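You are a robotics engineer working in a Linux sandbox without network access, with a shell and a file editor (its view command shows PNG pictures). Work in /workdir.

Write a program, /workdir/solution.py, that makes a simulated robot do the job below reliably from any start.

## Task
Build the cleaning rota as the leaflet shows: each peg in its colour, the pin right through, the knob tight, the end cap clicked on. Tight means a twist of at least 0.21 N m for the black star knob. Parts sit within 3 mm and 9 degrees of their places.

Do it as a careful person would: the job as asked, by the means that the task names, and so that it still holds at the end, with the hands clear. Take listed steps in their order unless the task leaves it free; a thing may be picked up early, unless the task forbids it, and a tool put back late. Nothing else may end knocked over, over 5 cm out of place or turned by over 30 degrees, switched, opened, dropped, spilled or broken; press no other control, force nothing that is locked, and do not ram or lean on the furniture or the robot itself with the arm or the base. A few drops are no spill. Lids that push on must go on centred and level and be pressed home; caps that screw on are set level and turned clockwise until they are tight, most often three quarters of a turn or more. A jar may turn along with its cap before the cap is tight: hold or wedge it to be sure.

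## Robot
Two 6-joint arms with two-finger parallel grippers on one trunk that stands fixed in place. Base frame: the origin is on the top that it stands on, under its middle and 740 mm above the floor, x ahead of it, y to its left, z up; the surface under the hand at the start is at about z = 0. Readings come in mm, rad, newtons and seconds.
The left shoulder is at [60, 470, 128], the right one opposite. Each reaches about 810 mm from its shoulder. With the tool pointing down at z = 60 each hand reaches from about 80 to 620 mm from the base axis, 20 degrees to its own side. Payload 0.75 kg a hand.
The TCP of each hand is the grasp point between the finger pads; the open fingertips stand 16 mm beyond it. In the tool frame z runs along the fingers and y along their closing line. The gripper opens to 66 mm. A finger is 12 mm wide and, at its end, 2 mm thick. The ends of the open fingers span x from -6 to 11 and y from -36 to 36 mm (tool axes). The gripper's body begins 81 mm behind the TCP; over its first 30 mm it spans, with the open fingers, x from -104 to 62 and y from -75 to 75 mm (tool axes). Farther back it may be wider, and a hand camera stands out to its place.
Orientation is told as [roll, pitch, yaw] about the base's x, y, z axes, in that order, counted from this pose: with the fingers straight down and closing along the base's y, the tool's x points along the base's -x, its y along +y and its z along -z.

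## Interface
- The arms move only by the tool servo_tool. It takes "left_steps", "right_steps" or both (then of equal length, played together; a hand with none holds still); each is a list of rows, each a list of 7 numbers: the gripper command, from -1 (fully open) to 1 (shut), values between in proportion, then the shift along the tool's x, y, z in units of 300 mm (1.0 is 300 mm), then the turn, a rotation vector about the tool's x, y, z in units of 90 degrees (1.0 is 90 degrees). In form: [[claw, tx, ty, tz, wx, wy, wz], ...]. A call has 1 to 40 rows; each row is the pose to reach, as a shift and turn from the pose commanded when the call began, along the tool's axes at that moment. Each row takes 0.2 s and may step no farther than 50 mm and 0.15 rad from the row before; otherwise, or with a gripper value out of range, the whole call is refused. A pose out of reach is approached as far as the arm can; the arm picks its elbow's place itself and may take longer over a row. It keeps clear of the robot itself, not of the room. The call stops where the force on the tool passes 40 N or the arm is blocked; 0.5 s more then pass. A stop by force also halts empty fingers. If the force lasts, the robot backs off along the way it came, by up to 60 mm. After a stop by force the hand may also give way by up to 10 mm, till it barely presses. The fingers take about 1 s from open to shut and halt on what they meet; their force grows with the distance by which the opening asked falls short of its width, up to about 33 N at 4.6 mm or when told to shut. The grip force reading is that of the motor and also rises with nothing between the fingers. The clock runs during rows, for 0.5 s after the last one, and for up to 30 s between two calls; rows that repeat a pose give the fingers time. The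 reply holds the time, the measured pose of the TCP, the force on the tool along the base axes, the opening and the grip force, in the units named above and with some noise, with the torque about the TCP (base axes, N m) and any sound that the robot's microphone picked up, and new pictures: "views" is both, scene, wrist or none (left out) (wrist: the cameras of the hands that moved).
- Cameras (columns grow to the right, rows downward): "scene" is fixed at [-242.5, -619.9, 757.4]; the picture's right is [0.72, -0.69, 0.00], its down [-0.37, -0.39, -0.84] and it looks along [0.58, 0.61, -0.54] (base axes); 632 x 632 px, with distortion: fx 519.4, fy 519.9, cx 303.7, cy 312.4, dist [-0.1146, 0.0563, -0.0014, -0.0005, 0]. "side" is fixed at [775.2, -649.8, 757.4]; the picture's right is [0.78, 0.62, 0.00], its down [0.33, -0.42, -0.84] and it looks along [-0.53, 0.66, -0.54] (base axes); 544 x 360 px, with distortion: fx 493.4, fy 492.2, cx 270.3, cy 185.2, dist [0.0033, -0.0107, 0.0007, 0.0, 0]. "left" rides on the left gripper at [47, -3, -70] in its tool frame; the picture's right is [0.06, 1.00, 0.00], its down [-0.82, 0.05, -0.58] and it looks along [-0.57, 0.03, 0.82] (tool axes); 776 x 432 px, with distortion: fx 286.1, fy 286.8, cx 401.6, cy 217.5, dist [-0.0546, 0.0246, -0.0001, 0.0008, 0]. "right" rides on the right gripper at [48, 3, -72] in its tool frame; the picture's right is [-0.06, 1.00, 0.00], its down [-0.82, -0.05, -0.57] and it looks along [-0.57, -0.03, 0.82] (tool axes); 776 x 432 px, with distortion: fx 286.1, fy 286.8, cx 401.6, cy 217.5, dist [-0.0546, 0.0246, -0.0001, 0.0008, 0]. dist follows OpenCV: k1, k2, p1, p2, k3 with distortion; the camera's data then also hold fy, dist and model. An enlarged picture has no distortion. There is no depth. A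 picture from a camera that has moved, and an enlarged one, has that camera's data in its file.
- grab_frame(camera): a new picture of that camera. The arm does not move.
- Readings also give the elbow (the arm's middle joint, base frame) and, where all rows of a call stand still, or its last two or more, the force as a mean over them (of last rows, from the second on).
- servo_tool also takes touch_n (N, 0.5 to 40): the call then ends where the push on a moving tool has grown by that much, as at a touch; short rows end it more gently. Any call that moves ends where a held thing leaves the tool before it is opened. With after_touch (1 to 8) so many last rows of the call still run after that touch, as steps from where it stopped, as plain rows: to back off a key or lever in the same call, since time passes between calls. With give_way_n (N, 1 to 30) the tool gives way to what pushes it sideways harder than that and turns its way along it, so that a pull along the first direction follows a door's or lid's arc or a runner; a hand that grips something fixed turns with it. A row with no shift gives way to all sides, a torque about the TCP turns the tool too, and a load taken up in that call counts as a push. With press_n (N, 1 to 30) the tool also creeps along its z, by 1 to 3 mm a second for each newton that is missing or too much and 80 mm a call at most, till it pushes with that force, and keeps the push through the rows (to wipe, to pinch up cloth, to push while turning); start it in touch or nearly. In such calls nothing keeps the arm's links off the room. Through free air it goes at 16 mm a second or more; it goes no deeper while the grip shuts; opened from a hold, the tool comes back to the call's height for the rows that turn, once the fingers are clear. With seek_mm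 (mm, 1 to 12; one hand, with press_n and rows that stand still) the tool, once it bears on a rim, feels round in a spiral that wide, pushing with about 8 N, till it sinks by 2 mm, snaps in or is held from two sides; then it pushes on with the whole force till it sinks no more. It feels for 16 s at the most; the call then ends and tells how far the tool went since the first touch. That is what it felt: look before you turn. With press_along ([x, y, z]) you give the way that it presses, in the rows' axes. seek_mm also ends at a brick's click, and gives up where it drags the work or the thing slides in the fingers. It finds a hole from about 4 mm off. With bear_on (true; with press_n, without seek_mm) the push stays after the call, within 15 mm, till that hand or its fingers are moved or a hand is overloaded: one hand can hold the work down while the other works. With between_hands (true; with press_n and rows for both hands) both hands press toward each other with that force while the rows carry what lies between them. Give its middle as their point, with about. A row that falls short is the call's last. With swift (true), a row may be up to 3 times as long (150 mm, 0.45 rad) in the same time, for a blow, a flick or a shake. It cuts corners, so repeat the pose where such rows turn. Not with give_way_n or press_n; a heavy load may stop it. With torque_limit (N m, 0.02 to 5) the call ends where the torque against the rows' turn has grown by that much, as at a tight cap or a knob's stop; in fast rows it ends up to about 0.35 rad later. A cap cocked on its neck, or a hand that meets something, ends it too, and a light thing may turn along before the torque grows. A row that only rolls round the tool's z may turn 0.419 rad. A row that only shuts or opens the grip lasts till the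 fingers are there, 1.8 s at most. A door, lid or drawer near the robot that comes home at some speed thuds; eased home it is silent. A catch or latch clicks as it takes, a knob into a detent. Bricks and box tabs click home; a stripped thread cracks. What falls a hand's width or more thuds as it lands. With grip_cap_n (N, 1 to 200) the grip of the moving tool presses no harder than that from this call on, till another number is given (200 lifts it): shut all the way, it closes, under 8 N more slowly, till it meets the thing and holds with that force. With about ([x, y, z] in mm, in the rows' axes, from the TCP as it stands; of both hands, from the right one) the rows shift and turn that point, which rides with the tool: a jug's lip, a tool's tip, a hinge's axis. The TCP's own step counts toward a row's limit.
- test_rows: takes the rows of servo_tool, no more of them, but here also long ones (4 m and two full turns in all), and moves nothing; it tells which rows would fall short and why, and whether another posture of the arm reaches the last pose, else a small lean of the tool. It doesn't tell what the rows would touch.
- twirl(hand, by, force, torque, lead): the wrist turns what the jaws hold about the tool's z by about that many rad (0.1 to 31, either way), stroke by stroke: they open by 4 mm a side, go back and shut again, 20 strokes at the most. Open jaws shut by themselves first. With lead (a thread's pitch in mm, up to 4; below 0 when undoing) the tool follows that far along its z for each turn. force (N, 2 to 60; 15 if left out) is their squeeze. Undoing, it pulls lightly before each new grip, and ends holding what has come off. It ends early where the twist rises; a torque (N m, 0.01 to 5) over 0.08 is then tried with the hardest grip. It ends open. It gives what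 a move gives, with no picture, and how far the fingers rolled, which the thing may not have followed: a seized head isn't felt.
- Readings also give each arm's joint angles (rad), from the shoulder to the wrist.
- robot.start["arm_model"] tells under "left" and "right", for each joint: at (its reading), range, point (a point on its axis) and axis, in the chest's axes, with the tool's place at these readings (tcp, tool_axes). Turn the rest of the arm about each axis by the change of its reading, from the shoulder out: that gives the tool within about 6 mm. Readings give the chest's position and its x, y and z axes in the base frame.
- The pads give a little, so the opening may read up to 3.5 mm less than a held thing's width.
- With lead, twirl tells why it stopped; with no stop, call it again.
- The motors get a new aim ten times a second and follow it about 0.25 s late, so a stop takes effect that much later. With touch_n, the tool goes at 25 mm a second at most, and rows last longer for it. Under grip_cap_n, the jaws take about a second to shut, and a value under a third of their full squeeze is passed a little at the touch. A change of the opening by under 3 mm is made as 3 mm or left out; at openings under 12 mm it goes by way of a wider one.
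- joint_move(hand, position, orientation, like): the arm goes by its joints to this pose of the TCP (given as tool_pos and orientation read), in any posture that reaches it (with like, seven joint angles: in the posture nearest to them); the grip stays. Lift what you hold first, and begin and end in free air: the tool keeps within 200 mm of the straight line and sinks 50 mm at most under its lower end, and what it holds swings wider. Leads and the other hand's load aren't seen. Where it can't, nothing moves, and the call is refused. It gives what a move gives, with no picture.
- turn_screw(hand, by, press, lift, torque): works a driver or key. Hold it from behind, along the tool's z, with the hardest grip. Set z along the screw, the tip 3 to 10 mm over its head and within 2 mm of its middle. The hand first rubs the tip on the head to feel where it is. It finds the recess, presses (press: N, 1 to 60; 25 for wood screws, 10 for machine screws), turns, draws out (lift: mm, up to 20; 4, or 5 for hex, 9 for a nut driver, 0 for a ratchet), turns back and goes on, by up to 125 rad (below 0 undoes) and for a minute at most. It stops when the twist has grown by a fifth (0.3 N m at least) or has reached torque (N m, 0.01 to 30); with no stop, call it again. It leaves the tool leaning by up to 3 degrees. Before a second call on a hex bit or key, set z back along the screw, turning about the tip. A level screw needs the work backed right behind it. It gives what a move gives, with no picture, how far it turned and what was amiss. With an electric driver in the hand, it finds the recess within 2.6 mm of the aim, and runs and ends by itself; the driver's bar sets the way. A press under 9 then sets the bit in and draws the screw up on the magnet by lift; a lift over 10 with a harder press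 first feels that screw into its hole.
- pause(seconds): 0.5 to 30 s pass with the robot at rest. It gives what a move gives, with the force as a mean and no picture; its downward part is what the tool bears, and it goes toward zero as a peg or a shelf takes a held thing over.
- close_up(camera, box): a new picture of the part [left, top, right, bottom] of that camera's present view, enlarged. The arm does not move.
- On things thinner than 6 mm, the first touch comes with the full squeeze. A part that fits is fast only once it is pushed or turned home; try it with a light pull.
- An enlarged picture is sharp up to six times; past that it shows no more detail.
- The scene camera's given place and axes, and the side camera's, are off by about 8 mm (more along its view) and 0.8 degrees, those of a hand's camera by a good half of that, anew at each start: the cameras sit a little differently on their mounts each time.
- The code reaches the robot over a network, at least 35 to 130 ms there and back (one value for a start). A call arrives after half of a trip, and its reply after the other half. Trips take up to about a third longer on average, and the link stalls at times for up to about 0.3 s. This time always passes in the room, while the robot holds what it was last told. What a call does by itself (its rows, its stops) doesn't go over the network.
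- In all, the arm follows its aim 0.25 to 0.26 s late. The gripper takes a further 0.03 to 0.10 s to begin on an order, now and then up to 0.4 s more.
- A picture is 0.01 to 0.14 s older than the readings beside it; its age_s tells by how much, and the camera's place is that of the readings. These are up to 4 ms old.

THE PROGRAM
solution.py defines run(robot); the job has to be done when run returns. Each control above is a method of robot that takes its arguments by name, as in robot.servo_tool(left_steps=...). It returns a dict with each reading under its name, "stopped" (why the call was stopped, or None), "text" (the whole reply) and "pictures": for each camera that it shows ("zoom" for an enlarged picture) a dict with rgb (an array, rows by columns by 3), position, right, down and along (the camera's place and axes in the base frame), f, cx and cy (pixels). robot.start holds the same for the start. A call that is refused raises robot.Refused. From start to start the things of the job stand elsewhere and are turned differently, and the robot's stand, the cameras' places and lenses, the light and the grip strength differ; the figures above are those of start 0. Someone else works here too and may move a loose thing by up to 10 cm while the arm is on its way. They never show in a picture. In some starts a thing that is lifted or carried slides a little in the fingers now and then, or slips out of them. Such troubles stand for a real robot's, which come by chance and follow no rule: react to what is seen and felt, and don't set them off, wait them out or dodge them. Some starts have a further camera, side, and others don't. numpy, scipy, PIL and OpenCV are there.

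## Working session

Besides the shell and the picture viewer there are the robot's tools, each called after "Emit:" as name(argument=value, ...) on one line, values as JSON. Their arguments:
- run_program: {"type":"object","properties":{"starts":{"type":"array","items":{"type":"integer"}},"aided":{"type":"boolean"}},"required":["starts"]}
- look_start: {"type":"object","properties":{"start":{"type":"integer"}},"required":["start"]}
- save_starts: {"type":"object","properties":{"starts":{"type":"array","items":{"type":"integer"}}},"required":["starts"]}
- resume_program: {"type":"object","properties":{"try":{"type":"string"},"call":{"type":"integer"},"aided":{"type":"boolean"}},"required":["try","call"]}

Start 0 reads:
t: 0.0
left_tool_pos: [343.0, 410.9, 328.9]
left_orientation: [0.005, 0.011, -0.002]
left_ft_force: [0.8, 0.0, 0.7]
left_ft_torque: [0.05, 0.04, 0.0]
left_width: 66.1
left_finger_force: 0.0
left_joint angles: [0.208, -0.175, 0.0, 1.424, -0.002, 1.902, 0.204]
left_elbow: [67.1, 469.1, 434.0]
right_tool_pos: [300.8, -470.5, 325.3]
right_orientation: [-0.002, 0.01, 0.002]
right_ft_force: [-0.9, 0.5, 0.0]
right_ft_torque: [0.0, -0.04, -0.01]
right_width: 66.1
right_finger_force: 0.0
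right_joint angles: [0.0, -0.333, 0.0, 1.585, -0.002, 1.901, -0.003]
right_elbow: [18.1, -470.1, 431.0]
chest position: [0.1, -0.1, 127.9]
chest axes: [[1.0, 0.0, 0.0], [0.0, 1.0, 0.0], [0.0, 0.0, 1.0]]
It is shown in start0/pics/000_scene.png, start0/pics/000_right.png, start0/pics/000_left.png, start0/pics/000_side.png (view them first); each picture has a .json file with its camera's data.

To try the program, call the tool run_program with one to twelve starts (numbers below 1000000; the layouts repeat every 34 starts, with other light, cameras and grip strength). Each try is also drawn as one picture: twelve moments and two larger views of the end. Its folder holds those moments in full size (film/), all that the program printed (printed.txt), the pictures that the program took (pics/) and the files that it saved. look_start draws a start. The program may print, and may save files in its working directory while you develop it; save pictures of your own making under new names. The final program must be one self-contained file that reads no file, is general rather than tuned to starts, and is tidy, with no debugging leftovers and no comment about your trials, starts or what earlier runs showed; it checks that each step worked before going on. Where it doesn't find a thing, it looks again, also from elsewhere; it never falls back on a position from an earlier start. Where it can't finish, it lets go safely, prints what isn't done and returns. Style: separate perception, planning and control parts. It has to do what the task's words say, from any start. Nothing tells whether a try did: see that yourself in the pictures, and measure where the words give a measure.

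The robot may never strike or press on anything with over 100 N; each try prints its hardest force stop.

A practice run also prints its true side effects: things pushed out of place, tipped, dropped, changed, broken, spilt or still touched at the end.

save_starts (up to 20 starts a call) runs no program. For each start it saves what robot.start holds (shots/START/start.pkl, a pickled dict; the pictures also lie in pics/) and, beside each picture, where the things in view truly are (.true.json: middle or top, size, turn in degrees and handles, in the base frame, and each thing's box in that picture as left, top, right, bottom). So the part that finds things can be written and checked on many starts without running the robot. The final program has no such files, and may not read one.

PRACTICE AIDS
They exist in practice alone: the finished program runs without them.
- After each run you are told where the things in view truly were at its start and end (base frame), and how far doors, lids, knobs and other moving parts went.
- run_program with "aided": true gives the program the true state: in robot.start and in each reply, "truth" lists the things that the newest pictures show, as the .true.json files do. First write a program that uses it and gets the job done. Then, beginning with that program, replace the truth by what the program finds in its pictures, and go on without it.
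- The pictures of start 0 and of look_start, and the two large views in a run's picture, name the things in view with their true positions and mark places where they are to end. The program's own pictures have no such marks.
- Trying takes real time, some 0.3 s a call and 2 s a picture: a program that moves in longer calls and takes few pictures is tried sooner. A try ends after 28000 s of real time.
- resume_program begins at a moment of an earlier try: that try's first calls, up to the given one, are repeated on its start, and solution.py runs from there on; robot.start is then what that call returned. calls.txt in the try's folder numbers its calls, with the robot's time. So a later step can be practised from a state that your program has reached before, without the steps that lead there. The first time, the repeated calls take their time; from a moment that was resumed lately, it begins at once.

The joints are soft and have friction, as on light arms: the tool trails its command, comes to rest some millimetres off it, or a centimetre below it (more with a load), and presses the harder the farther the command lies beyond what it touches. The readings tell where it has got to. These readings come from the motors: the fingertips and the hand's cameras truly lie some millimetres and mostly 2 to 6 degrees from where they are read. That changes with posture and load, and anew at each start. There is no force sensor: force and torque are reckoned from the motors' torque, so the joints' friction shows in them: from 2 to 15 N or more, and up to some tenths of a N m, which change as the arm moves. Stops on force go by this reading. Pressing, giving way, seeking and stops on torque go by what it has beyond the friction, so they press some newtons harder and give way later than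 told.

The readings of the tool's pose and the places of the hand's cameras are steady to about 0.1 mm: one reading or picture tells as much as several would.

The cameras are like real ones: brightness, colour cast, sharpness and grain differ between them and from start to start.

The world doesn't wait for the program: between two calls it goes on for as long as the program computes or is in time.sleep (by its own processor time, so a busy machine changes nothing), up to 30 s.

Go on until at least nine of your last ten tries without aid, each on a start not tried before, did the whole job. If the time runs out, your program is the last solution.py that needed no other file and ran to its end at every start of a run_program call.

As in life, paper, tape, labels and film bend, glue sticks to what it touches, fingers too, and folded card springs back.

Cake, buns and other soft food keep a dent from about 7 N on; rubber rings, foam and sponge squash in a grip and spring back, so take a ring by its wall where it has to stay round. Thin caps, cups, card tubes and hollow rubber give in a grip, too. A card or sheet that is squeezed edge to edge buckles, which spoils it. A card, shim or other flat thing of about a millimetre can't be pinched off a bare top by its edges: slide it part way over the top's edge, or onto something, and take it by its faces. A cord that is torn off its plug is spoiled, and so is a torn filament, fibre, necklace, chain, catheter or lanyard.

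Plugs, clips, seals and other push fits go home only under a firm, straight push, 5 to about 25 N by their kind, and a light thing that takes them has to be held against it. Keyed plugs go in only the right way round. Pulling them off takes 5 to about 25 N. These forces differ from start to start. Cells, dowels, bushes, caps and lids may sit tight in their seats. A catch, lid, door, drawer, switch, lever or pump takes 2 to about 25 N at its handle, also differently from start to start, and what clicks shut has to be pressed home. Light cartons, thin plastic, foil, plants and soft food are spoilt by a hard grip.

```bash
cd /workdir; ls -laR . | head -50; cat start0/pics/*.json; nproc; free -g; python3 -V
```

```text
.:
total 16
drwxr-xr-x  4 agent agent 4096 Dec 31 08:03 .
drwxr-xr-x 22 root  root  4096 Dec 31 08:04 ..
drwxr-xr-x  2 agent agent 4096 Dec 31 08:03 pics
drwxr-xr-x  3 agent agent 4096 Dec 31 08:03 start0

./pics:
total 8
drwxr-xr-x 2 agent agent 4096 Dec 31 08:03 .
drwxr-xr-x 4 agent agent 4096 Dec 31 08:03 ..

./start0:
total 12
drwxr-xr-x 3 agent agent 4096 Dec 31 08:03 .
drwxr-xr-x 4 agent agent 4096 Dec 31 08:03 ..
drwxr-xr-x 2 agent agent 4096 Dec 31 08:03 pics

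./start0/pics:
total 2064
drwxr-xr-x 2 agent agent   4096 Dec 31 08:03 .
drwxr-xr-x 3 agent agent   4096 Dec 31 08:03 ..
-rw-r--r-- 1 agent agent    273 Jan  1  1970 000_left.json
-rw-r--r-- 1 agent agent 522309 Jan  1  1970 000_left.png
-rw-r--r-- 1 agent agent    276 Jan  1  1970 000_right.json
-rw-r--r-- 1 agent agent 524513 Jan  1  1970 000_right.png
-rw-r--r-- 1 agent agent    276 Jan  1  1970 000_scene.json
-rw-r--r-- 1 agent agent 688181 Jan  1  1970 000_scene.png
-rw-r--r-- 1 agent agent    270 Jan  1  1970 000_side.json
-rw-r--r-- 1 agent agent 340104 Jan  1  1970 000_side.png
{"position": [297.4, 407.5, 400.3], "right": [-0.0593, 0.9983, 0.0042], "down": [0.8222, 0.0463, 0.5672], "along": [0.566, 0.0371, -0.8235], "f": 286.1, "cx": 401.6, "cy": 217.5, "fy": 286.8, "dist": [-0.0546, 0.0246, -0.0001, 0.0008, 0], "model": "radial", "age_s": 0.084}{"position": [254.7, -466.3, 396.2], "right": [0.0575, 0.9983, -0.0031], "down": [0.8228, -0.0456, 0.5664], "along": [0.5655, -0.0351, -0.824], "f": 286.1, "cx": 401.6, "cy": 217.5, "fy": 286.8, "dist": [-0.0546, 0.0246, -0.0001, 0.0008, 0], "model": "radial", "age_s": 0.076}{"position": [-242.5, -619.9, 757.4], "right": [0.7242, -0.6896, 0.0], "down": [-0.3745, -0.3932, -0.8397], "along": [0.5791, 0.6081, -0.543], "f": 519.4, "cx": 303.7, "cy": 312.4, "fy": 519.9, "dist": [-0.1146, 0.0563, -0.0014, -0.0005, 0], "model": "radial", "age_s": 0.068}{"position": [775.2, -649.8, 757.4], "right": [0.7807, 0.6249, 0.0], "down": [0.3345, -0.4179, -0.8447], "along": [-0.5279, 0.6594, -0.5353], "f": 493.4, "cx": 270.3, "cy": 185.2, "fy": 492.2, "dist": [0.0033, -0.0107, 0.0007, 0.0, 0], "model": "radial", "age_s": 0.082}2
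               total        used        free      shared  buff/cache   available
Mem:               3           0           3           0           0           3
Swap:              0           0           0
Python 3.13.15
```

View /workdir/start0/pics/000_scene.png

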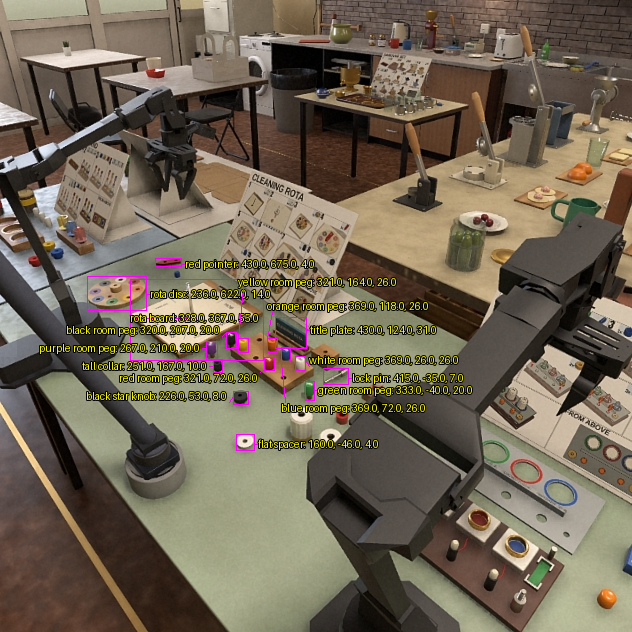

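View /workdir/start0/pics/000_right.png

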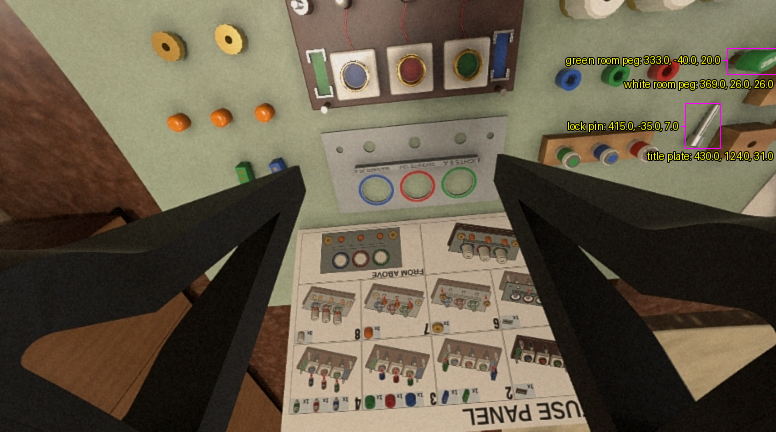

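View /workdir/start0/pics/000_left.png

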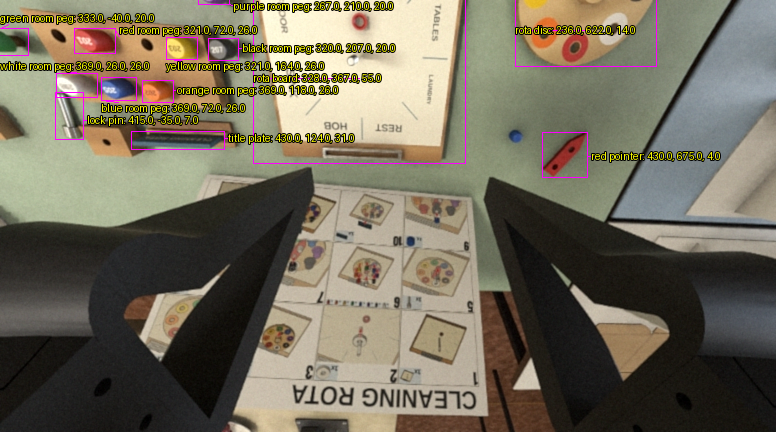

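View /workdir/start0/pics/000_side.png

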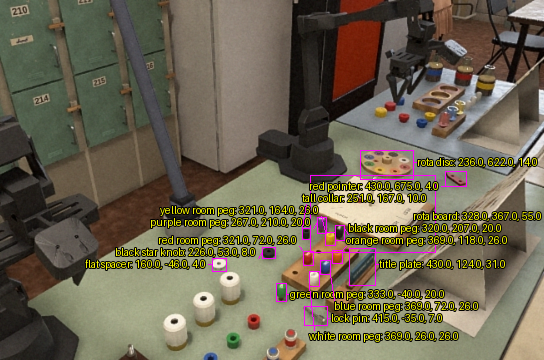

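Emit:
save_starts(starts=[0,1,2,3,4,5,6,7,8,9,10,11,12,13,14,15,16,17,18,19])

```text
shots/0: start.pkl, pics/000_scene.true.json, pics/000_right.true.json, pics/000_left.true.json, pics/000_side.true.json
shots/1: start.pkl, pics/000_scene.true.json, pics/000_right.true.json, pics/000_left.true.json, pics/000_side.true.json
shots/2: start.pkl, pics/000_scene.true.json, pics/000_right.true.json, pics/000_left.true.json, pics/000_side.true.json
shots/3: start.pkl, pics/000_scene.true.json, pics/000_right.true.json, pics/000_left.true.json, pics/000_side.true.json
shots/4: start.pkl, pics/000_scene.true.json, pics/000_right.true.json, pics/000_left.true.json, pics/000_side.true.json
shots/5: start.pkl, pics/000_scene.true.json, pics/000_right.true.json, pics/000_left.true.json, pics/000_side.true.json
shots/6: start.pkl, pics/000_scene.true.json, pics/000_right.true.json, pics/000_left.true.json, pics/000_side.true.json
shots/7: start.pkl, pics/000_scene.true.json, pics/000_right.true.json, pics/000_left.true.json, pics/000_side.true.json
shots/8: start.pkl, pics/000_scene.true.json, pics/000_right.true.json, pics/000_left.true.json, pics/000_side.true.json
shots/9: start.pkl, pics/000_scene.true.json, pics/000_right.true.json, pics/000_left.true.json, pics/000_side.true.json
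shots/10: start.pkl, pics/000_scene.true.json, pics/000_right.true.json, pics/000_left.true.json, pics/000_side.true.json
shots/11: start.pkl, pics/000_scene.true.json, pics/000_right.true.json, pics/000_left.true.json, pics/000_side.true.json
shots/12: start.pkl, pics/000_scene.true.json, pics/000_right.true.json, pics/000_left.true.json, pics/000_side.true.json
shots/13: start.pkl, pics/000_scene.true.json, pics/000_right.true.json, pics/000_left.true.json, pics/000_side.true.json
shots/14: start.pkl, pics/000_scene.true.json, pics/000_right.true.json, pics/000_left.true.json, pics/000_side.true.json
shots/15: start.pkl, pics/000_scene.true.json, pics/000_right.true.json, pics/000_left.true.json, pics/000_side.true.json
shots/16: start.pkl, pics/000_scene.true.json, pics/000_right.true.json, pics/000_left.true.json, pics/000_side.true.json
shots/17: start.pkl, pics/000_scene.true.json, pics/000_right.true.json, pics/000_left.true.json, pics/000_side.true.json
shots/18: start.pkl, pics/000_scene.true.json, pics/000_right.true.json, pics/000_left.true.json, pics/000_side.true.json
shots/19: start.pkl, pics/000_scene.true.json, pics/000_right.true.json, pics/000_left.true.json, pics/000_side.true.json
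```

```bash
cd /workdir; ls -R shots/0; cat shots/0/pics/000_scene.true.json; echo; python3 -c "
import pickle
d=pickle.load(open('shots/0/start.pkl','rb'))
for k,v in d.items():
    if k=='pictures':
        for c,p in v.items(): print(c,{a:(b.shape if a=='rgb' else b) for a,b in p.items()})
    else: print(k,':',v)
"; pip list 2>/dev/null
```

```text
shots/0:
pics
start.pkl

shots/0/pics:
000_left.json
000_left.png
000_left.true.json
000_right.json
000_right.png
000_right.true.json
000_scene.json
000_scene.png
000_scene.true.json
000_side.json
000_side.png
000_side.true.json
{"time_s": 0.0, "things": [{"name": "rota board", "centre": [328.0, 367.0, 55.0], "size": [230.0, 250.0, 110.0], "yaw": -89.0, "tilt": 0, "foot_top_z": [0.0, 110.0], "box": [130, 279, 263, 360]}, {"name": "flat spacer", "centre": [160.0, -46.0, 4.0], "size": [32.0, 32.0, 8.0], "yaw": -175.0, "tilt": 0, "foot_top_z": [0.0, 8.0], "box": [236, 434, 254, 450]}, {"name": "rota disc", "centre": [236.0, 622.0, 14.0], "size": [153.0, 153.0, 28.0], "yaw": -61.0, "tilt": 0, "foot_top_z": [0.0, 28.0], "box": [87, 276, 146, 310]}, {"name": "red room peg", "centre": [321.0, 72.0, 26.0], "size": [21.0, 21.0, 39.0], "yaw": -90.0, "tilt": 0, "foot_top_z": [6.0, 45.0], "box": [264, 357, 274, 370]}, {"name": "orange room peg", "centre": [369.0, 118.0, 26.0], "size": [21.0, 21.0, 39.0], "yaw": -90.0, "tilt": 0, "foot_top_z": [6.0, 45.0], "box": [267, 338, 277, 352]}, {"name": "yellow room peg", "centre": [321.0, 164.0, 26.0], "size": [21.0, 21.0, 39.0], "yaw": -90.0, "tilt": 0, "foot_top_z": [6.0, 45.0], "box": [238, 338, 248, 352]}, {"name": "green room peg", "centre": [333.0, -40.0, 20.0], "size": [21.0, 21.0, 39.0], "yaw": 119.0, "tilt": 0, "foot_top_z": [0.0, 39.0], "box": [305, 381, 314, 400]}, {"name": "blue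 room peg", "centre": [369.0, 72.0, 26.0], "size": [21.0, 21.0, 39.0], "yaw": -90.0, "tilt": 0, "foot_top_z": [6.0, 45.0], "box": [281, 347, 290, 361]}, {"name": "purple room peg", "centre": [267.0, 210.0, 20.0], "size": [21.0, 21.0, 39.0], "yaw": 39.0, "tilt": 0, "foot_top_z": [0.0, 39.0], "box": [206, 341, 217, 359]}, {"name": "black room peg", "centre": [320.0, 207.0, 20.0], "size": [21.0, 21.0, 39.0], "yaw": 96.0, "tilt": 0, "foot_top_z": [0.0, 39.0], "box": [226, 332, 236, 348]}, {"name": "white room peg", "centre": [369.0, 26.0, 26.0], "size": [21.0, 21.0, 39.0], "yaw": -90.0, "tilt": 0, "foot_top_z": [6.0, 45.0], "box": [295, 356, 305, 370]}, {"name": "red pointer", "centre": [430.0, 675.0, 4.0], "size": [22.0, 75.0, 8.0], "yaw": -118.0, "tilt": 0, "foot_top_z": [0.0, 8.0], "box": [155, 258, 181, 266]}, {"name": "lock pin", "centre": [415.0, -35.0, 7.0], "size": [16.0, 16.0, 59.0], "yaw": 80.0, "tilt": 84, "foot_top_z": [-4.0, 17.0], "box": [323, 368, 348, 384]}, {"name": "tall collar", "centre": [251.0, 167.0, 10.0], "size": [19.0, 19.0, 20.0], "yaw": -4.0, "tilt": 0, "foot_top_z": [0.0, 20.0], "box": [213, 359, 222, 372]}, {"name": "title plate", "centre": [430.0, 124.0, 31.0], "size": [100.0, 6.0, 45.0], "yaw": -90.0, "tilt": 0, "foot_top_z": [8.0, 53.0], "box": [275, 317, 306, 348]}, {"name": "black star knob", "centre": [226.0, 53.0, 8.0], "size": [30.0, 30.0, 15.0], "yaw": 11.0, "tilt": 0, "foot_top_z": [0.0, 15.0], "box": [233, 391, 248, 404]}]}
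stopped : None
text : t: 0.0
left_tool_pos: [343.0, 410.9, 328.9]
left_orientation: [0.005, 0.011, -0.002]
left_ft_force: [0.8, 0.0, 0.7]
left_ft_torque: [0.05, 0.04, 0.0]
left_width: 66.1
left_finger_force: 0.0
left_joint angles: [0.208, -0.175, 0.0, 1.424, -0.002, 1.902, 0.204]
left_elbow: [67.1, 469.1, 434.0]
right_tool_pos: [300.8, -470.5, 325.3]
right_orientation: [-0.002, 0.01, 0.002]
right_ft_force: [-0.9, 0.5, 0.0]
right_ft_torque: [0.0, -0.04, -0.01]
right_width: 66.1
right_finger_force: 0.0
right_joint angles: [0.0, -0.333, 0.0, 1.585, -0.002, 1.901, -0.003]
right_elbow: [18.1, -470.1, 431.0]
chest position: [0.1, -0.1, 127.9]
chest axes: [[1.0, 0.0, 0.0], [0.0, 1.0, 0.0], [0.0, 0.0, 1.0]]
t : 0.0
left_tool_pos : [343.0, 410.9, 328.9]
left_orientation : [0.005, 0.011, -0.002]
left_ft_force : [0.8, 0.0, 0.7]
left_ft_torque : [0.05, 0.04, 0.0]
left_width : 66.1
left_finger_force : 0.0
left_joint angles : [0.208, -0.175, 0.0, 1.424, -0.002, 1.902, 0.204]
left_elbow : [67.1, 469.1, 434.0]
right_tool_pos : [300.8, -470.5, 325.3]
right_orientation : [-0.002, 0.01, 0.002]
right_ft_force : [-0.9, 0.5, 0.0]
right_ft_torque : [0.0, -0.04, -0.01]
right_width : 66.1
right_finger_force : 0.0
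right_joint angles : [0.0, -0.333, 0.0, 1.585, -0.002, 1.901, -0.003]
right_elbow : [18.1, -470.1, 431.0]
chest position : [0.1, -0.1, 127.9]
chest axes : [[1.0, 0.0, 0.0], [0.0, 1.0, 0.0], [0.0, 0.0, 1.0]]
scene {'position': array([-242.5, -619.9,  757.4]), 'right': array([ 0.7242, -0.6896,  0.    ]), 'down': array([-0.3745, -0.3932, -0.8397]), 'along': array([ 0.5791,  0.6081, -0.543 ]), 'f': 519.4, 'cx': 303.7, 'cy': 312.4, 'fy': 519.9, 'dist': array([-0.1146,  0.0563, -0.0014, -0.0005,  0.    ]), 'model': 'radial', 'age_s': 0.068, 'rgb': (632, 632, 3)}
right {'position': array([ 254.7, -466.3,  396.2]), 'right': array([ 0.0575,  0.9983, -0.0031]), 'down': array([ 0.8228, -0.0456,  0.5664]), 'along': array([ 0.5655, -0.0351, -0.824 ]), 'f': 286.1, 'cx': 401.6, 'cy': 217.5, 'fy': 286.8, 'dist': array([-0.0546,  0.0246, -0.0001,  0.0008,  0.    ]), 'model': 'radial', 'age_s': 0.076, 'rgb': (432, 776, 3)}
left {'position': array([297.4, 407.5, 400.3]), 'right': array([-0.0593,  0.9983,  0.0042]), 'down': array([0.8222, 0.0463, 0.5672]), 'along': array([ 0.566 ,  0.0371, -0.8235]), 'f': 286.1, 'cx': 401.6, 'cy': 217.5, 'fy': 286.8, 'dist': array([-0.0546,  0.0246, -0.0001,  0.0008,  0.    ]), 'model': 'radial', 'age_s': 0.084, 'rgb': (432, 776, 3)}
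side {'position': array([ 775.2, -649.8,  757.4]), 'right': array([0.7807, 0.6249, 0.    ]), 'down': array([ 0.3345, -0.4179, -0.8447]), 'along': array([-0.5279,  0.6594, -0.5353]), 'f': 493.4, 'cx': 270.3, 'cy': 185.2, 'fy': 492.2, 'dist': array([ 0.0033, -0.0107,  0.0007,  0.    ,  0.    ]), 'model': 'radial', 'age_s': 0.082, 'rgb': (360, 544, 3)}
arm_model : {'left': {'at': [0.20752, -0.17401, 0.0, 1.42401, -0.00227, 1.90328, 0.20473], 'range': [[-3.05433, 3.05433], [-1.81514, 1.22173], [0.0, 0.0], [0.03491, 3.10669], [-3.05433, 3.05433], [-1.8326, 2.19911], [-3.05433, 3.05433]], 'point': [[60.0, 470.0, -48.0], [60.0, 470.0, 0.0], [60.0, 470.0, 0.0], [66.6, 468.6, 305.8], [252.3, 429.5, 368.9], [345.1, 410.0, 400.4], [344.0, 410.4, 295.7]], 'axis': [[0.0, 0.0, -1.0], [0.2061, 0.9785, 0.0], [0.0, 0.0, 0.0], [0.2061, 0.9785, 0.0], [-0.9286, 0.1956, -0.3154], [0.2053, 0.9787, 0.0022], [0.0109, -0.0046, 0.9999]], 'slides': [False, False, False, False, False, False, False], 'tcp': [343.0, 410.9, 200.7], 'tool_axes': [[-0.9999, 0.0012, 0.0101], [0.0012, 1.0, 0.0045], [-0.0101, 0.0046, -0.9999]]}, 'right': {'at': [-0.00035, -0.33318, 0.0, 1.58546, -0.00227, 1.90119, -0.00332], 'range': [[-3.05433, 3.05433], [-1.81514, 1.22173], [0.0, 0.0], [0.03491, 3.10669], [-3.05433, 3.05433], [-1.8326, 2.19911], [-3.05433, 3.05433]], 'point': [[60.0, -470.0, -48.0], [60.0, -470.0, 0.0], [60.0, -470.0, 0.0], [18.1, -470.0, 303.0], [208.1, -470.1, 365.6], [303.1, -470.1, 396.9], [301.8, -470.3, 292.2]], 'axis': [[0.0, 0.0, 1.0], [0.0004, 1.0, 0.0], [0.0, 0.0, 0.0], [0.0004, 1.0, 0.0], [0.9497, -0.0003, 0.3131], [0.0011, 1.0, -0.0022], [-0.012, -0.0021, -0.9999]], 'slides': [False, False, False, False, False, False, False], 'tcp': [300.8, -470.5, 197.2], 'tool_axes': [[-0.9999, -0.0015, 0.0112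], [-0.0015, 1.0, -0.0021], [-0.0112, -0.0021, -0.9999]]}}
```

Emit:
save_starts(starts=[20,21,22,23,24,25,26,27,28,29,30,31,32,33])

```text
shots/20: start.pkl, pics/000_scene.true.json, pics/000_right.true.json, pics/000_left.true.json, pics/000_side.true.json
shots/21: start.pkl, pics/000_scene.true.json, pics/000_right.true.json, pics/000_left.true.json, pics/000_side.true.json
shots/22: start.pkl, pics/000_scene.true.json, pics/000_right.true.json, pics/000_left.true.json, pics/000_side.true.json
shots/23: start.pkl, pics/000_scene.true.json, pics/000_right.true.json, pics/000_left.true.json, pics/000_side.true.json
shots/24: start.pkl, pics/000_scene.true.json, pics/000_right.true.json, pics/000_left.true.json, pics/000_side.true.json
shots/25: start.pkl, pics/000_scene.true.json, pics/000_right.true.json, pics/000_left.true.json, pics/000_side.true.json
shots/26: start.pkl, pics/000_scene.true.json, pics/000_right.true.json, pics/000_left.true.json, pics/000_side.true.json
shots/27: start.pkl, pics/000_scene.true.json, pics/000_right.true.json, pics/000_left.true.json, pics/000_side.true.json
shots/28: start.pkl, pics/000_scene.true.json, pics/000_right.true.json, pics/000_left.true.json, pics/000_side.true.json
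shots/29: start.pkl, pics/000_scene.true.json, pics/000_right.true.json, pics/000_left.true.json, pics/000_side.true.json
shots/30: start.pkl, pics/000_scene.true.json, pics/000_right.true.json, pics/000_left.true.json, pics/000_side.true.json
shots/31: start.pkl, pics/000_scene.true.json, pics/000_right.true.json, pics/000_left.true.json, pics/000_side.true.json
shots/32: start.pkl, pics/000_scene.true.json, pics/000_right.true.json, pics/000_left.true.json, pics/000_side.true.json
shots/33: start.pkl, pics/000_scene.true.json, pics/000_right.true.json, pics/000_left.true.json, pics/000_side.true.json
```

View /workdir/shots/0/pics/000_scene.png

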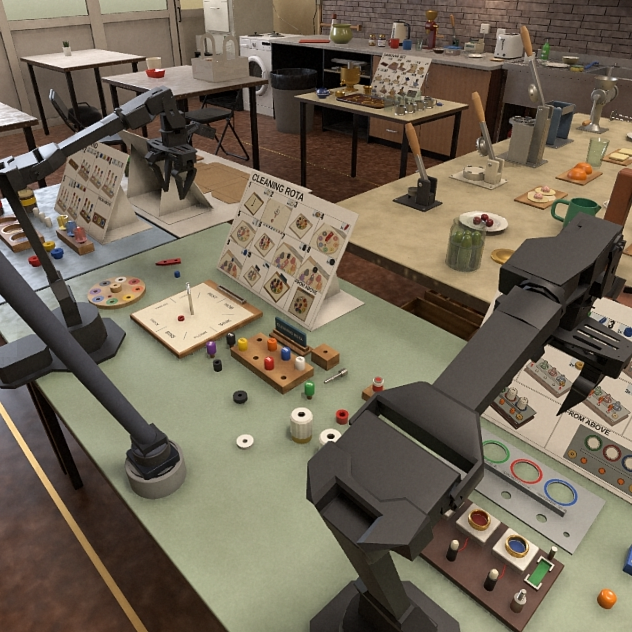

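```bash
cd /workdir; cat > solution.py <<'EOF'
import numpy as np, pickle
from PIL import Image
def run(robot):
    def z(name, cam, box):
        r = robot.close_up(camera=cam, box=box)
        p = r['pictures']['zoom']
        print(name, p['rgb'].shape, {k:v for k,v in p.items() if k!='rgb'})
        Image.fromarray(p['rgb']).save(name+'.png')
        return r
    r = z('leaf','scene',[205,160,375,330])
    print(r['text']); print(r.keys()); print(r.get('truth'))
    z('leaf1','scene',[215,165,305,255])
    z('leaf2','scene',[275,190,365,280])
    z('leaf3','scene',[210,225,300,315])
    z('leaf4','scene',[260,245,350,335])
    z('board','scene',[125,250,265,390])
    z('disc','scene',[80,240,190,350])
    z('rack','scene',[200,300,350,450])
    z('lboard','left',[240,0,480,180])
    z('lleaf','left',[280,190,500,420])
    z('sboard','side',[300,130,480,260])
    z('srack','side',[200,200,400,340])
EOF
```

```text
(no output)
```

Emit:
run_program(starts=[0], aided=true)

```text
start 0: the program ran to its end; ended at 3 s after 12 calls; force stops 0; side effects: none; picture: runs/003_start0/film.png
truly, at the start (base frame, mm): rota board middle [328.0, 367.0, 55.0], turned -89.0 degrees; flat spacer middle [160.0, -46.0, 4.0], turned -175.0 degrees; rota disc middle [236.0, 622.0, 14.0], turned -61.0 degrees; red room peg middle [321.0, 72.0, 26.0], turned -90.0 degrees; orange room peg middle [369.0, 118.0, 26.0], turned -90.0 degrees; yellow room peg middle [321.0, 164.0, 26.0], turned -90.0 degrees; green room peg middle [333.0, -40.0, 20.0], turned 119.0 degrees; blue room peg middle [369.0, 72.0, 26.0], turned -90.0 degrees; purple room peg middle [267.0, 210.0, 20.0], turned 39.0 degrees; black room peg middle [320.0, 207.0, 20.0], turned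 96.0 degrees; white room peg middle [369.0, 26.0, 26.0], turned -90.0 degrees; red pointer middle [430.0, 675.0, 4.0], turned -118.0 degrees; lock pin middle [415.0, -35.0, 7.0], turned 80.0 degrees; tall collar middle [251.0, 167.0, 10.0], turned -4.0 degrees; title plate middle [430.0, 124.0, 31.0], turned -90.0 degrees; black star knob middle [226.0, 53.0, 8.0], turned 11.0 degrees
truly, at the end (base frame, mm): rota board middle [328.0, 367.0, 55.0], turned -89.0 degrees; flat spacer middle [160.0, -46.0, 4.0], turned -175.0 degrees; rota disc middle [236.0, 622.0, 14.0], turned -61.0 degrees; red room peg middle [321.0, 72.0, 26.0], turned -90.0 degrees; orange room peg middle [369.0, 118.0, 26.0], turned -90.0 degrees; yellow room peg middle [321.0, 164.0, 26.0], turned -90.0 degrees; green room peg middle [333.0, -40.0, 20.0], turned 119.0 degrees; blue room peg middle [369.0, 72.0, 26.0], turned -90.0 degrees; purple room peg middle [267.0, 210.0, 20.0], turned 39.0 degrees; black room peg middle [320.0, 207.0, 20.0], turned 96.0 degrees; white room peg middle [369.0, 26.0, 26.0], turned -90.0 degrees; red pointer middle [430.0, 675.0, 4.0], turned -118.0 degrees; lock pin middle [415.0, -35.0, 7.0], turned 80.0 degrees; tall collar middle [251.0, 167.0, 10.0], turned -4.0 degrees; title plate middle [430.0, 124.0, 31.0], turned -90.0 degrees; black star knob middle [226.0, 53.0, 8.0], turned 11.0 degrees
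n': array([-242.5, -619.9,  757.4]), 'right': array([ 0.7242, -0.6896,  0.    ]), 'down': array([-0.3745, -0.3932, -0.8397]), 'along': array([ 0.5791,  0.6081, -0.543 ]), 'f': 3616.4, 'cx': 201.4, 'cy': 857.2, 'age_s': 0.063}
leaf3 (632, 632, 3) {'position': array([-242.5, -619.9,  757.4]), 'right': array([ 0.7242, -0.6896,  0.    ]), 'down': array([-0.3745, -0.3932, -0.8397]), 'along': array([ 0.5791,  0.6081, -0.543 ]), 'f': 3623.5, 'cx': 657.4, 'cy': 612.9, 'age_s': 0.076}
leaf4 (632, 632, 3) {'position': array([-242.5, -619.9,  757.4]), 'right': array([ 0.7242, -0.6896,  0.    ]), 'down': array([-0.3745, -0.3932, -0.8397]), 'along': array([ 0.5791,  0.6081, -0.543 ]), 'f': 3637.8, 'cx': 306.6, 'cy': 472.9, 'age_s': 0.079}
board (632, 632, 3) {'position': array([-242.5, -619.9,  757.4]), 'right': array([ 0.7242, -0.6896,  0.    ]), 'down': array([-0.3745, -0.3932, -0.8397]), 'along': array([ 0.5791,  0.6081, -0.543 ]), 'f': 2299.5, 'cx': 803.2, 'cy': 281.2, 'age_s': 0.069}
disc (632, 632, 3) {'position': array([-242.5, -619.9,  757.4]), 'right': array([ 0.7242, -0.6896,  0.    ]), 'down': array([-0.3745, -0.3932, -0.8397]), 'along': array([ 0.5791,  0.6081, -0.543 ]), 'f': 2876.2, 'cx': 1264.9, 'cy': 413.4, 'age_s': 0.068}
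rack (632, 632, 3) {'position': array([-242.5, -619.9,  757.4]), 'right': array([ 0.7242, -0.6896,  0.    ]), 'down': array([-0.3745, -0.3932, -0.8397]), 'along': array([ 0.5791,  0.6081, -0.543 ]), 'f': 2161.7, 'cx': 437.0, 'cy': 51.7, 'age_s': 0.068}
lboard (436, 776, 3) {'position': array([297.4, 407.5, 400.4]), 'right': array([-0.0592,  0.9983,  0.0044]), 'down': array([0.8221, 0.0462, 0.5674]), 'along': array([ 0.5662,  0.0373, -0.8234]), 'f': 669.8, 'cx': 489.3, 'cy': 523.7, 'age_s': 0.084}
lleaf (436, 776, 3) {'position': array([297.4, 407.5, 400.4]), 'right': array([-0.0592,  0.9983,  0.0044]), 'down': array([0.8221, 0.0462, 0.5674]), 'along': array([ 0.5662,  0.0373, -0.8234]), 'f': 530.1, 'cx': 410.6, 'cy': 51.2, 'age_s': 0.073}
sboard (358, 544, 3) {'position': array([ 775.2, -649.8,  757.4]), 'right': array([0.7807, 0.6249, 0.    ]), 'down': array([ 0.3345, -0.4179, -0.8447]), 'along': array([-0.5279,  0.6594, -0.5353]), 'f': 1357.0, 'cx': -57.3, 'cy': 152.1, 'age_s': 0.073}
srack (358, 544, 3) {'position': array([ 775.2, -649.8,  757.4]), 'right': array([0.7807, 0.6249, 0.    ]), 'down': array([ 0.3345, -0.4179, -0.8447]), 'along': array([-0.5279,  0.6594, -0.5353]), 'f': 1261.0, 'cx': 196.1, 'cy': -38.0, 'age_s': 0.077}
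```

```bash
cd /workdir; ls -R runs/003_start0 . | head -90; cat runs/003_start0/printed.txt | head -30; cat runs/003_start0/calls.txt
```

```text
.:
pics
runs
shots
solution.py
start0

./pics:

./runs:
003_start0

./runs/003_start0:
board.png
calls.txt
disc.png
film
film.png
lboard.png
leaf.png
leaf1.png
leaf2.png
leaf3.png
leaf4.png
lleaf.png
pics
printed.txt
rack.png
sboard.png
solution.py
srack.png

./runs/003_start0/film:
00_0s.png
01_0s.png
02_0s.png
03_0s.png
04_0s.png
05_0s.png
06_3s.png
07_3s.png
08_3s.png
09_3s.png
10_3s.png
11_3s.png

./runs/003_start0/pics:
000_left.json
000_left.png
000_right.json
000_right.png
000_scene.json
000_scene.png
000_side.json
000_side.png
001_zoom.json
001_zoom.png
002_zoom.json
002_zoom.png
003_zoom.json
003_zoom.png
004_zoom.json
004_zoom.png
005_zoom.json
005_zoom.png
006_zoom.json
006_zoom.png
007_zoom.json
007_zoom.png
008_zoom.json
008_zoom.png
009_zoom.json
009_zoom.png
010_zoom.json
010_zoom.png
011_zoom.json
011_zoom.png
012_zoom.json
012_zoom.png

./shots:
0
1
10
11
12
13
14
15
16
leaf (632, 632, 3) {'position': array([-242.5, -619.9,  757.4]), 'right': array([ 0.7242, -0.6896,  0.    ]), 'down': array([-0.3745, -0.3932, -0.8397]), 'along': array([ 0.5791,  0.6081, -0.543 ]), 'f': 1908.4, 'cx': 366.8, 'cy': 566.5, 'age_s': 0.071}
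3.67 times; it has an f, cx and cy of its own
dict_keys(['stopped', 'text', '3.67 times; it has an f, cx and cy of its own', 'truth', 'pictures'])
[{'name': 'rota board', 'centre': [328.0, 367.0, 55.0], 'size': [230.0, 250.0, 110.0], 'yaw': -89.0, 'tilt': 0, 'foot_top_z': [0.0, 110.0]}, {'name': 'flat spacer', 'centre': [160.0, -46.0, 4.0], 'size': [32.0, 32.0, 8.0], 'yaw': -175.0, 'tilt': 0, 'foot_top_z': [0.0, 8.0]}, {'name': 'rota disc', 'centre': [236.0, 622.0, 14.0], 'size': [153.0, 153.0, 28.0], 'yaw': -61.0, 'tilt': 0, 'foot_top_z': [0.0, 28.0]}, {'name': 'red room peg', 'centre': [321.0, 72.0, 26.0], 'size': [21.0, 21.0, 39.0], 'yaw': -90.0, 'tilt': 0, 'foot_top_z': [6.0, 45.0]}, {'name': 'orange room peg', 'centre': [369.0, 118.0, 26.0], 'size': [21.0, 21.0, 39.0], 'yaw': -90.0, 'tilt': 0, 'foot_top_z': [6.0, 45.0]}, {'name': 'yellow room peg', 'centre': [321.0, 164.0, 26.0], 'size': [21.0, 21.0, 39.0], 'yaw': -90.0, 'tilt': 0, 'foot_top_z': [6.0, 45.0]}, {'name': 'green room peg', 'centre': [333.0, -40.0, 20.0], 'size': [21.0, 21.0, 39.0], 'yaw': 119.0, 'tilt': 0, 'foot_top_z': [0.0, 39.0]}, {'name': 'blue room peg', 'centre': [369.0, 72.0, 26.0], 'size': [21.0, 21.0, 39.0], 'yaw': -90.0, 'tilt': 0, 'foot_top_z': [6.0, 45.0]}, {'name': 'purple room peg', 'centre': [267.0, 210.0, 20.0], 'size': [21.0, 21.0, 39.0], 'yaw': 39.0, 'tilt': 0, 'foot_top_z': [0.0, 39.0]}, {'name': 'black room peg', 'centre': [320.0, 207.0, 20.0], 'size': [21.0, 21.0, 39.0], 'yaw': 96.0, 'tilt': 0, 'foot_top_z': [0.0, 39.0]}, {'name': 'white room peg', 'centre': [369.0, 26.0, 26.0], 'size': [21.0, 21.0, 39.0], 'yaw': -90.0, 'tilt': 0, 'foot_top_z': [6.0, 45.0]}, {'name': 'red pointer', 'centre': [430.0, 675.0, 4.0], 'size': [22.0, 75.0, 8.0], 'yaw': -118.0, 'tilt': 0, 'foot_top_z': [0.0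, 8.0]}, {'name': 'lock pin', 'centre': [415.0, -35.0, 7.0], 'size': [16.0, 16.0, 59.0], 'yaw': 80.0, 'tilt': 84, 'foot_top_z': [-4.0, 17.0]}, {'name': 'tall collar', 'centre': [251.0, 167.0, 10.0], 'size': [19.0, 19.0, 20.0], 'yaw': -4.0, 'tilt': 0, 'foot_top_z': [0.0, 20.0]}, {'name': 'title plate', 'centre': [430.0, 124.0, 31.0], 'size': [100.0, 6.0, 45.0], 'yaw': -90.0, 'tilt': 0, 'foot_top_z': [8.0, 53.0]}, {'name': 'black star knob', 'centre': [226.0, 53.0, 8.0], 'size': [30.0, 30.0, 15.0], 'yaw': 11.0, 'tilt': 0, 'foot_top_z': [0.0, 15.0]}]
leaf1 (632, 632, 3) {'position': array([-242.5, -619.9,  757.4]), 'right': array([ 0.7242, -0.6896,  0.    ]), 'down': array([-0.3745, -0.3932, -0.8397]), 'along': array([ 0.5791,  0.6081, -0.543 ]), 'f': 3591.7, 'cx': 621.4, 'cy': 1029.0, 'age_s': 0.084}
leaf2 (632, 632, 3) {'position': array([-242.5, -619.9,  757.4]), 'right': array([ 0.7242, -0.6896,  0.    ]), 'down': array([-0.3745, -0.3932, -0.8397]), 'along': array([ 0.5791,  0.6081, -0.543 ]), 'f': 3616.4, 'cx': 201.4, 'cy': 857.2, 'age_s': 0.063}
leaf3 (632, 632, 3) {'position': array([-242.5, -619.9,  757.4]), 'right': array([ 0.7242, -0.6896,  0.    ]), 'down': array([-0.3745, -0.3932, -0.8397]), 'along': array([ 0.5791,  0.6081, -0.543 ]), 'f': 3623.5, 'cx': 657.4, 'cy': 612.9, 'age_s': 0.076}
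leaf4 (632, 632, 3) {'position': array([-242.5, -619.9,  757.4]), 'right': array([ 0.7242, -0.6896,  0.    ]), 'down': array([-0.3745, -0.3932, -0.8397]), 'along': array([ 0.5791,  0.6081, -0.543 ]), 'f': 3637.8, 'cx': 306.6, 'cy': 472.9, 'age_s': 0.079}
board (632, 632, 3) {'position': array([-242.5, -619.9,  757.4]), 'right': array([ 0.7242, -0.6896,  0.    ]), 'down': array([-0.3745, -0.3932, -0.8397]), 'along': array([ 0.5791,  0.6081, -0.543 ]), 'f': 2299.5, 'cx': 803.2, 'cy': 281.2, 'age_s': 0.069}
disc (632, 632, 3) {'position': array([-242.5, -619.9,  757.4]), 'right': array([ 0.7242, -0.6896,  0.    ]), 'down': array([-0.3745, -0.3932, -0.8397]), 'along': array([ 0.5791,  0.6081, -0.543 ]), 'f': 2876.2, 'cx': 1264.9, 'cy': 413.4, 'age_s': 0.068}
rack (632, 632, 3) {'position': array([-242.5, -619.9,  757.4]), 'right': array([ 0.7242, -0.6896,  0.    ]), 'down': array([-0.3745, -0.3932, -0.8397]), 'along': array([ 0.5791,  0.6081, -0.543 ]), 'f': 2161.7, 'cx': 437.0, 'cy': 51.7, 'age_s': 0.068}
lboard (436, 776, 3) {'position': array([297.4, 407.5, 400.4]), 'right': array([-0.0592,  0.9983,  0.0044]), 'down': array([0.8221, 0.0462, 0.5674]), 'along': array([ 0.5662,  0.0373, -0.8234]), 'f': 669.8, 'cx': 489.3, 'cy': 523.7, 'age_s': 0.084}
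lleaf (436, 776, 3) {'position': array([297.4, 407.5, 400.4]), 'right': array([-0.0592,  0.9983,  0.0044]), 'down': array([0.8221, 0.0462, 0.5674]), 'along': array([ 0.5662,  0.0373, -0.8234]), 'f': 530.1, 'cx': 410.6, 'cy': 51.2, 'age_s': 0.073}
sboard (358, 544, 3) {'position': array([ 775.2, -649.8,  757.4]), 'right': array([0.7807, 0.6249, 0.    ]), 'down': array([ 0.3345, -0.4179, -0.8447]), 'along': array([-0.5279,  0.6594, -0.5353]), 'f': 1357.0, 'cx': -57.3, 'cy': 152.1, 'age_s': 0.073}
srack (358, 544, 3) {'position': array([ 775.2, -649.8,  757.4]), 'right': array([0.7807, 0.6249, 0.    ]), 'down': array([ 0.3345, -0.4179, -0.8447]), 'along': array([-0.5279,  0.6594, -0.5353]), 'f': 1261.0, 'cx': 196.1, 'cy': -38.0, 'age_s': 0.077}
1 0.1 s close_up
2 0.3 s close_up
3 0.6 s close_up
4 0.9 s close_up
5 1.2 s close_up
6 1.5 s close_up
7 1.8 s close_up
8 2.1 s close_up
9 2.4 s close_up
10 2.7 s close_up
11 2.9 s close_up
12 3.1 s close_up
```

View /workdir/runs/003_start0/leaf.png

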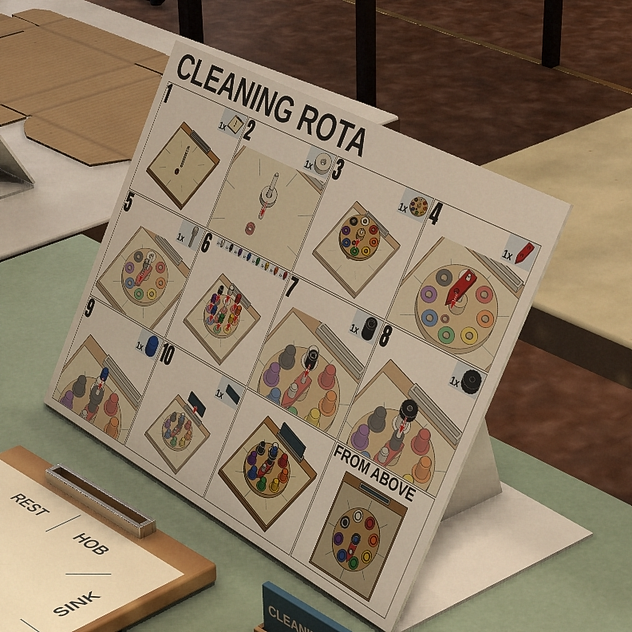

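```bash
cd /workdir/runs/003_start0; python3 -c "
from PIL import Image
ims=[Image.open(f'leaf{i}.png') for i in (1,2,3,4)]
W=Image.new('RGB',(1264,1264))
for i,m in enumerate(ims): W.paste(m,((i%2)*632,(i//2)*632))
W.save('/tmp/leafs.png')
ims=[Image.open(f'{i}.png') for i in ('board','disc','rack','sboard')]
W=Image.new('RGB',(1264,1264))
for i,m in enumerate(ims): W.paste(m,((i%2)*632,(i//2)*632))
W.save('/tmp/parts.png')
"
```

```text
(no output)
```

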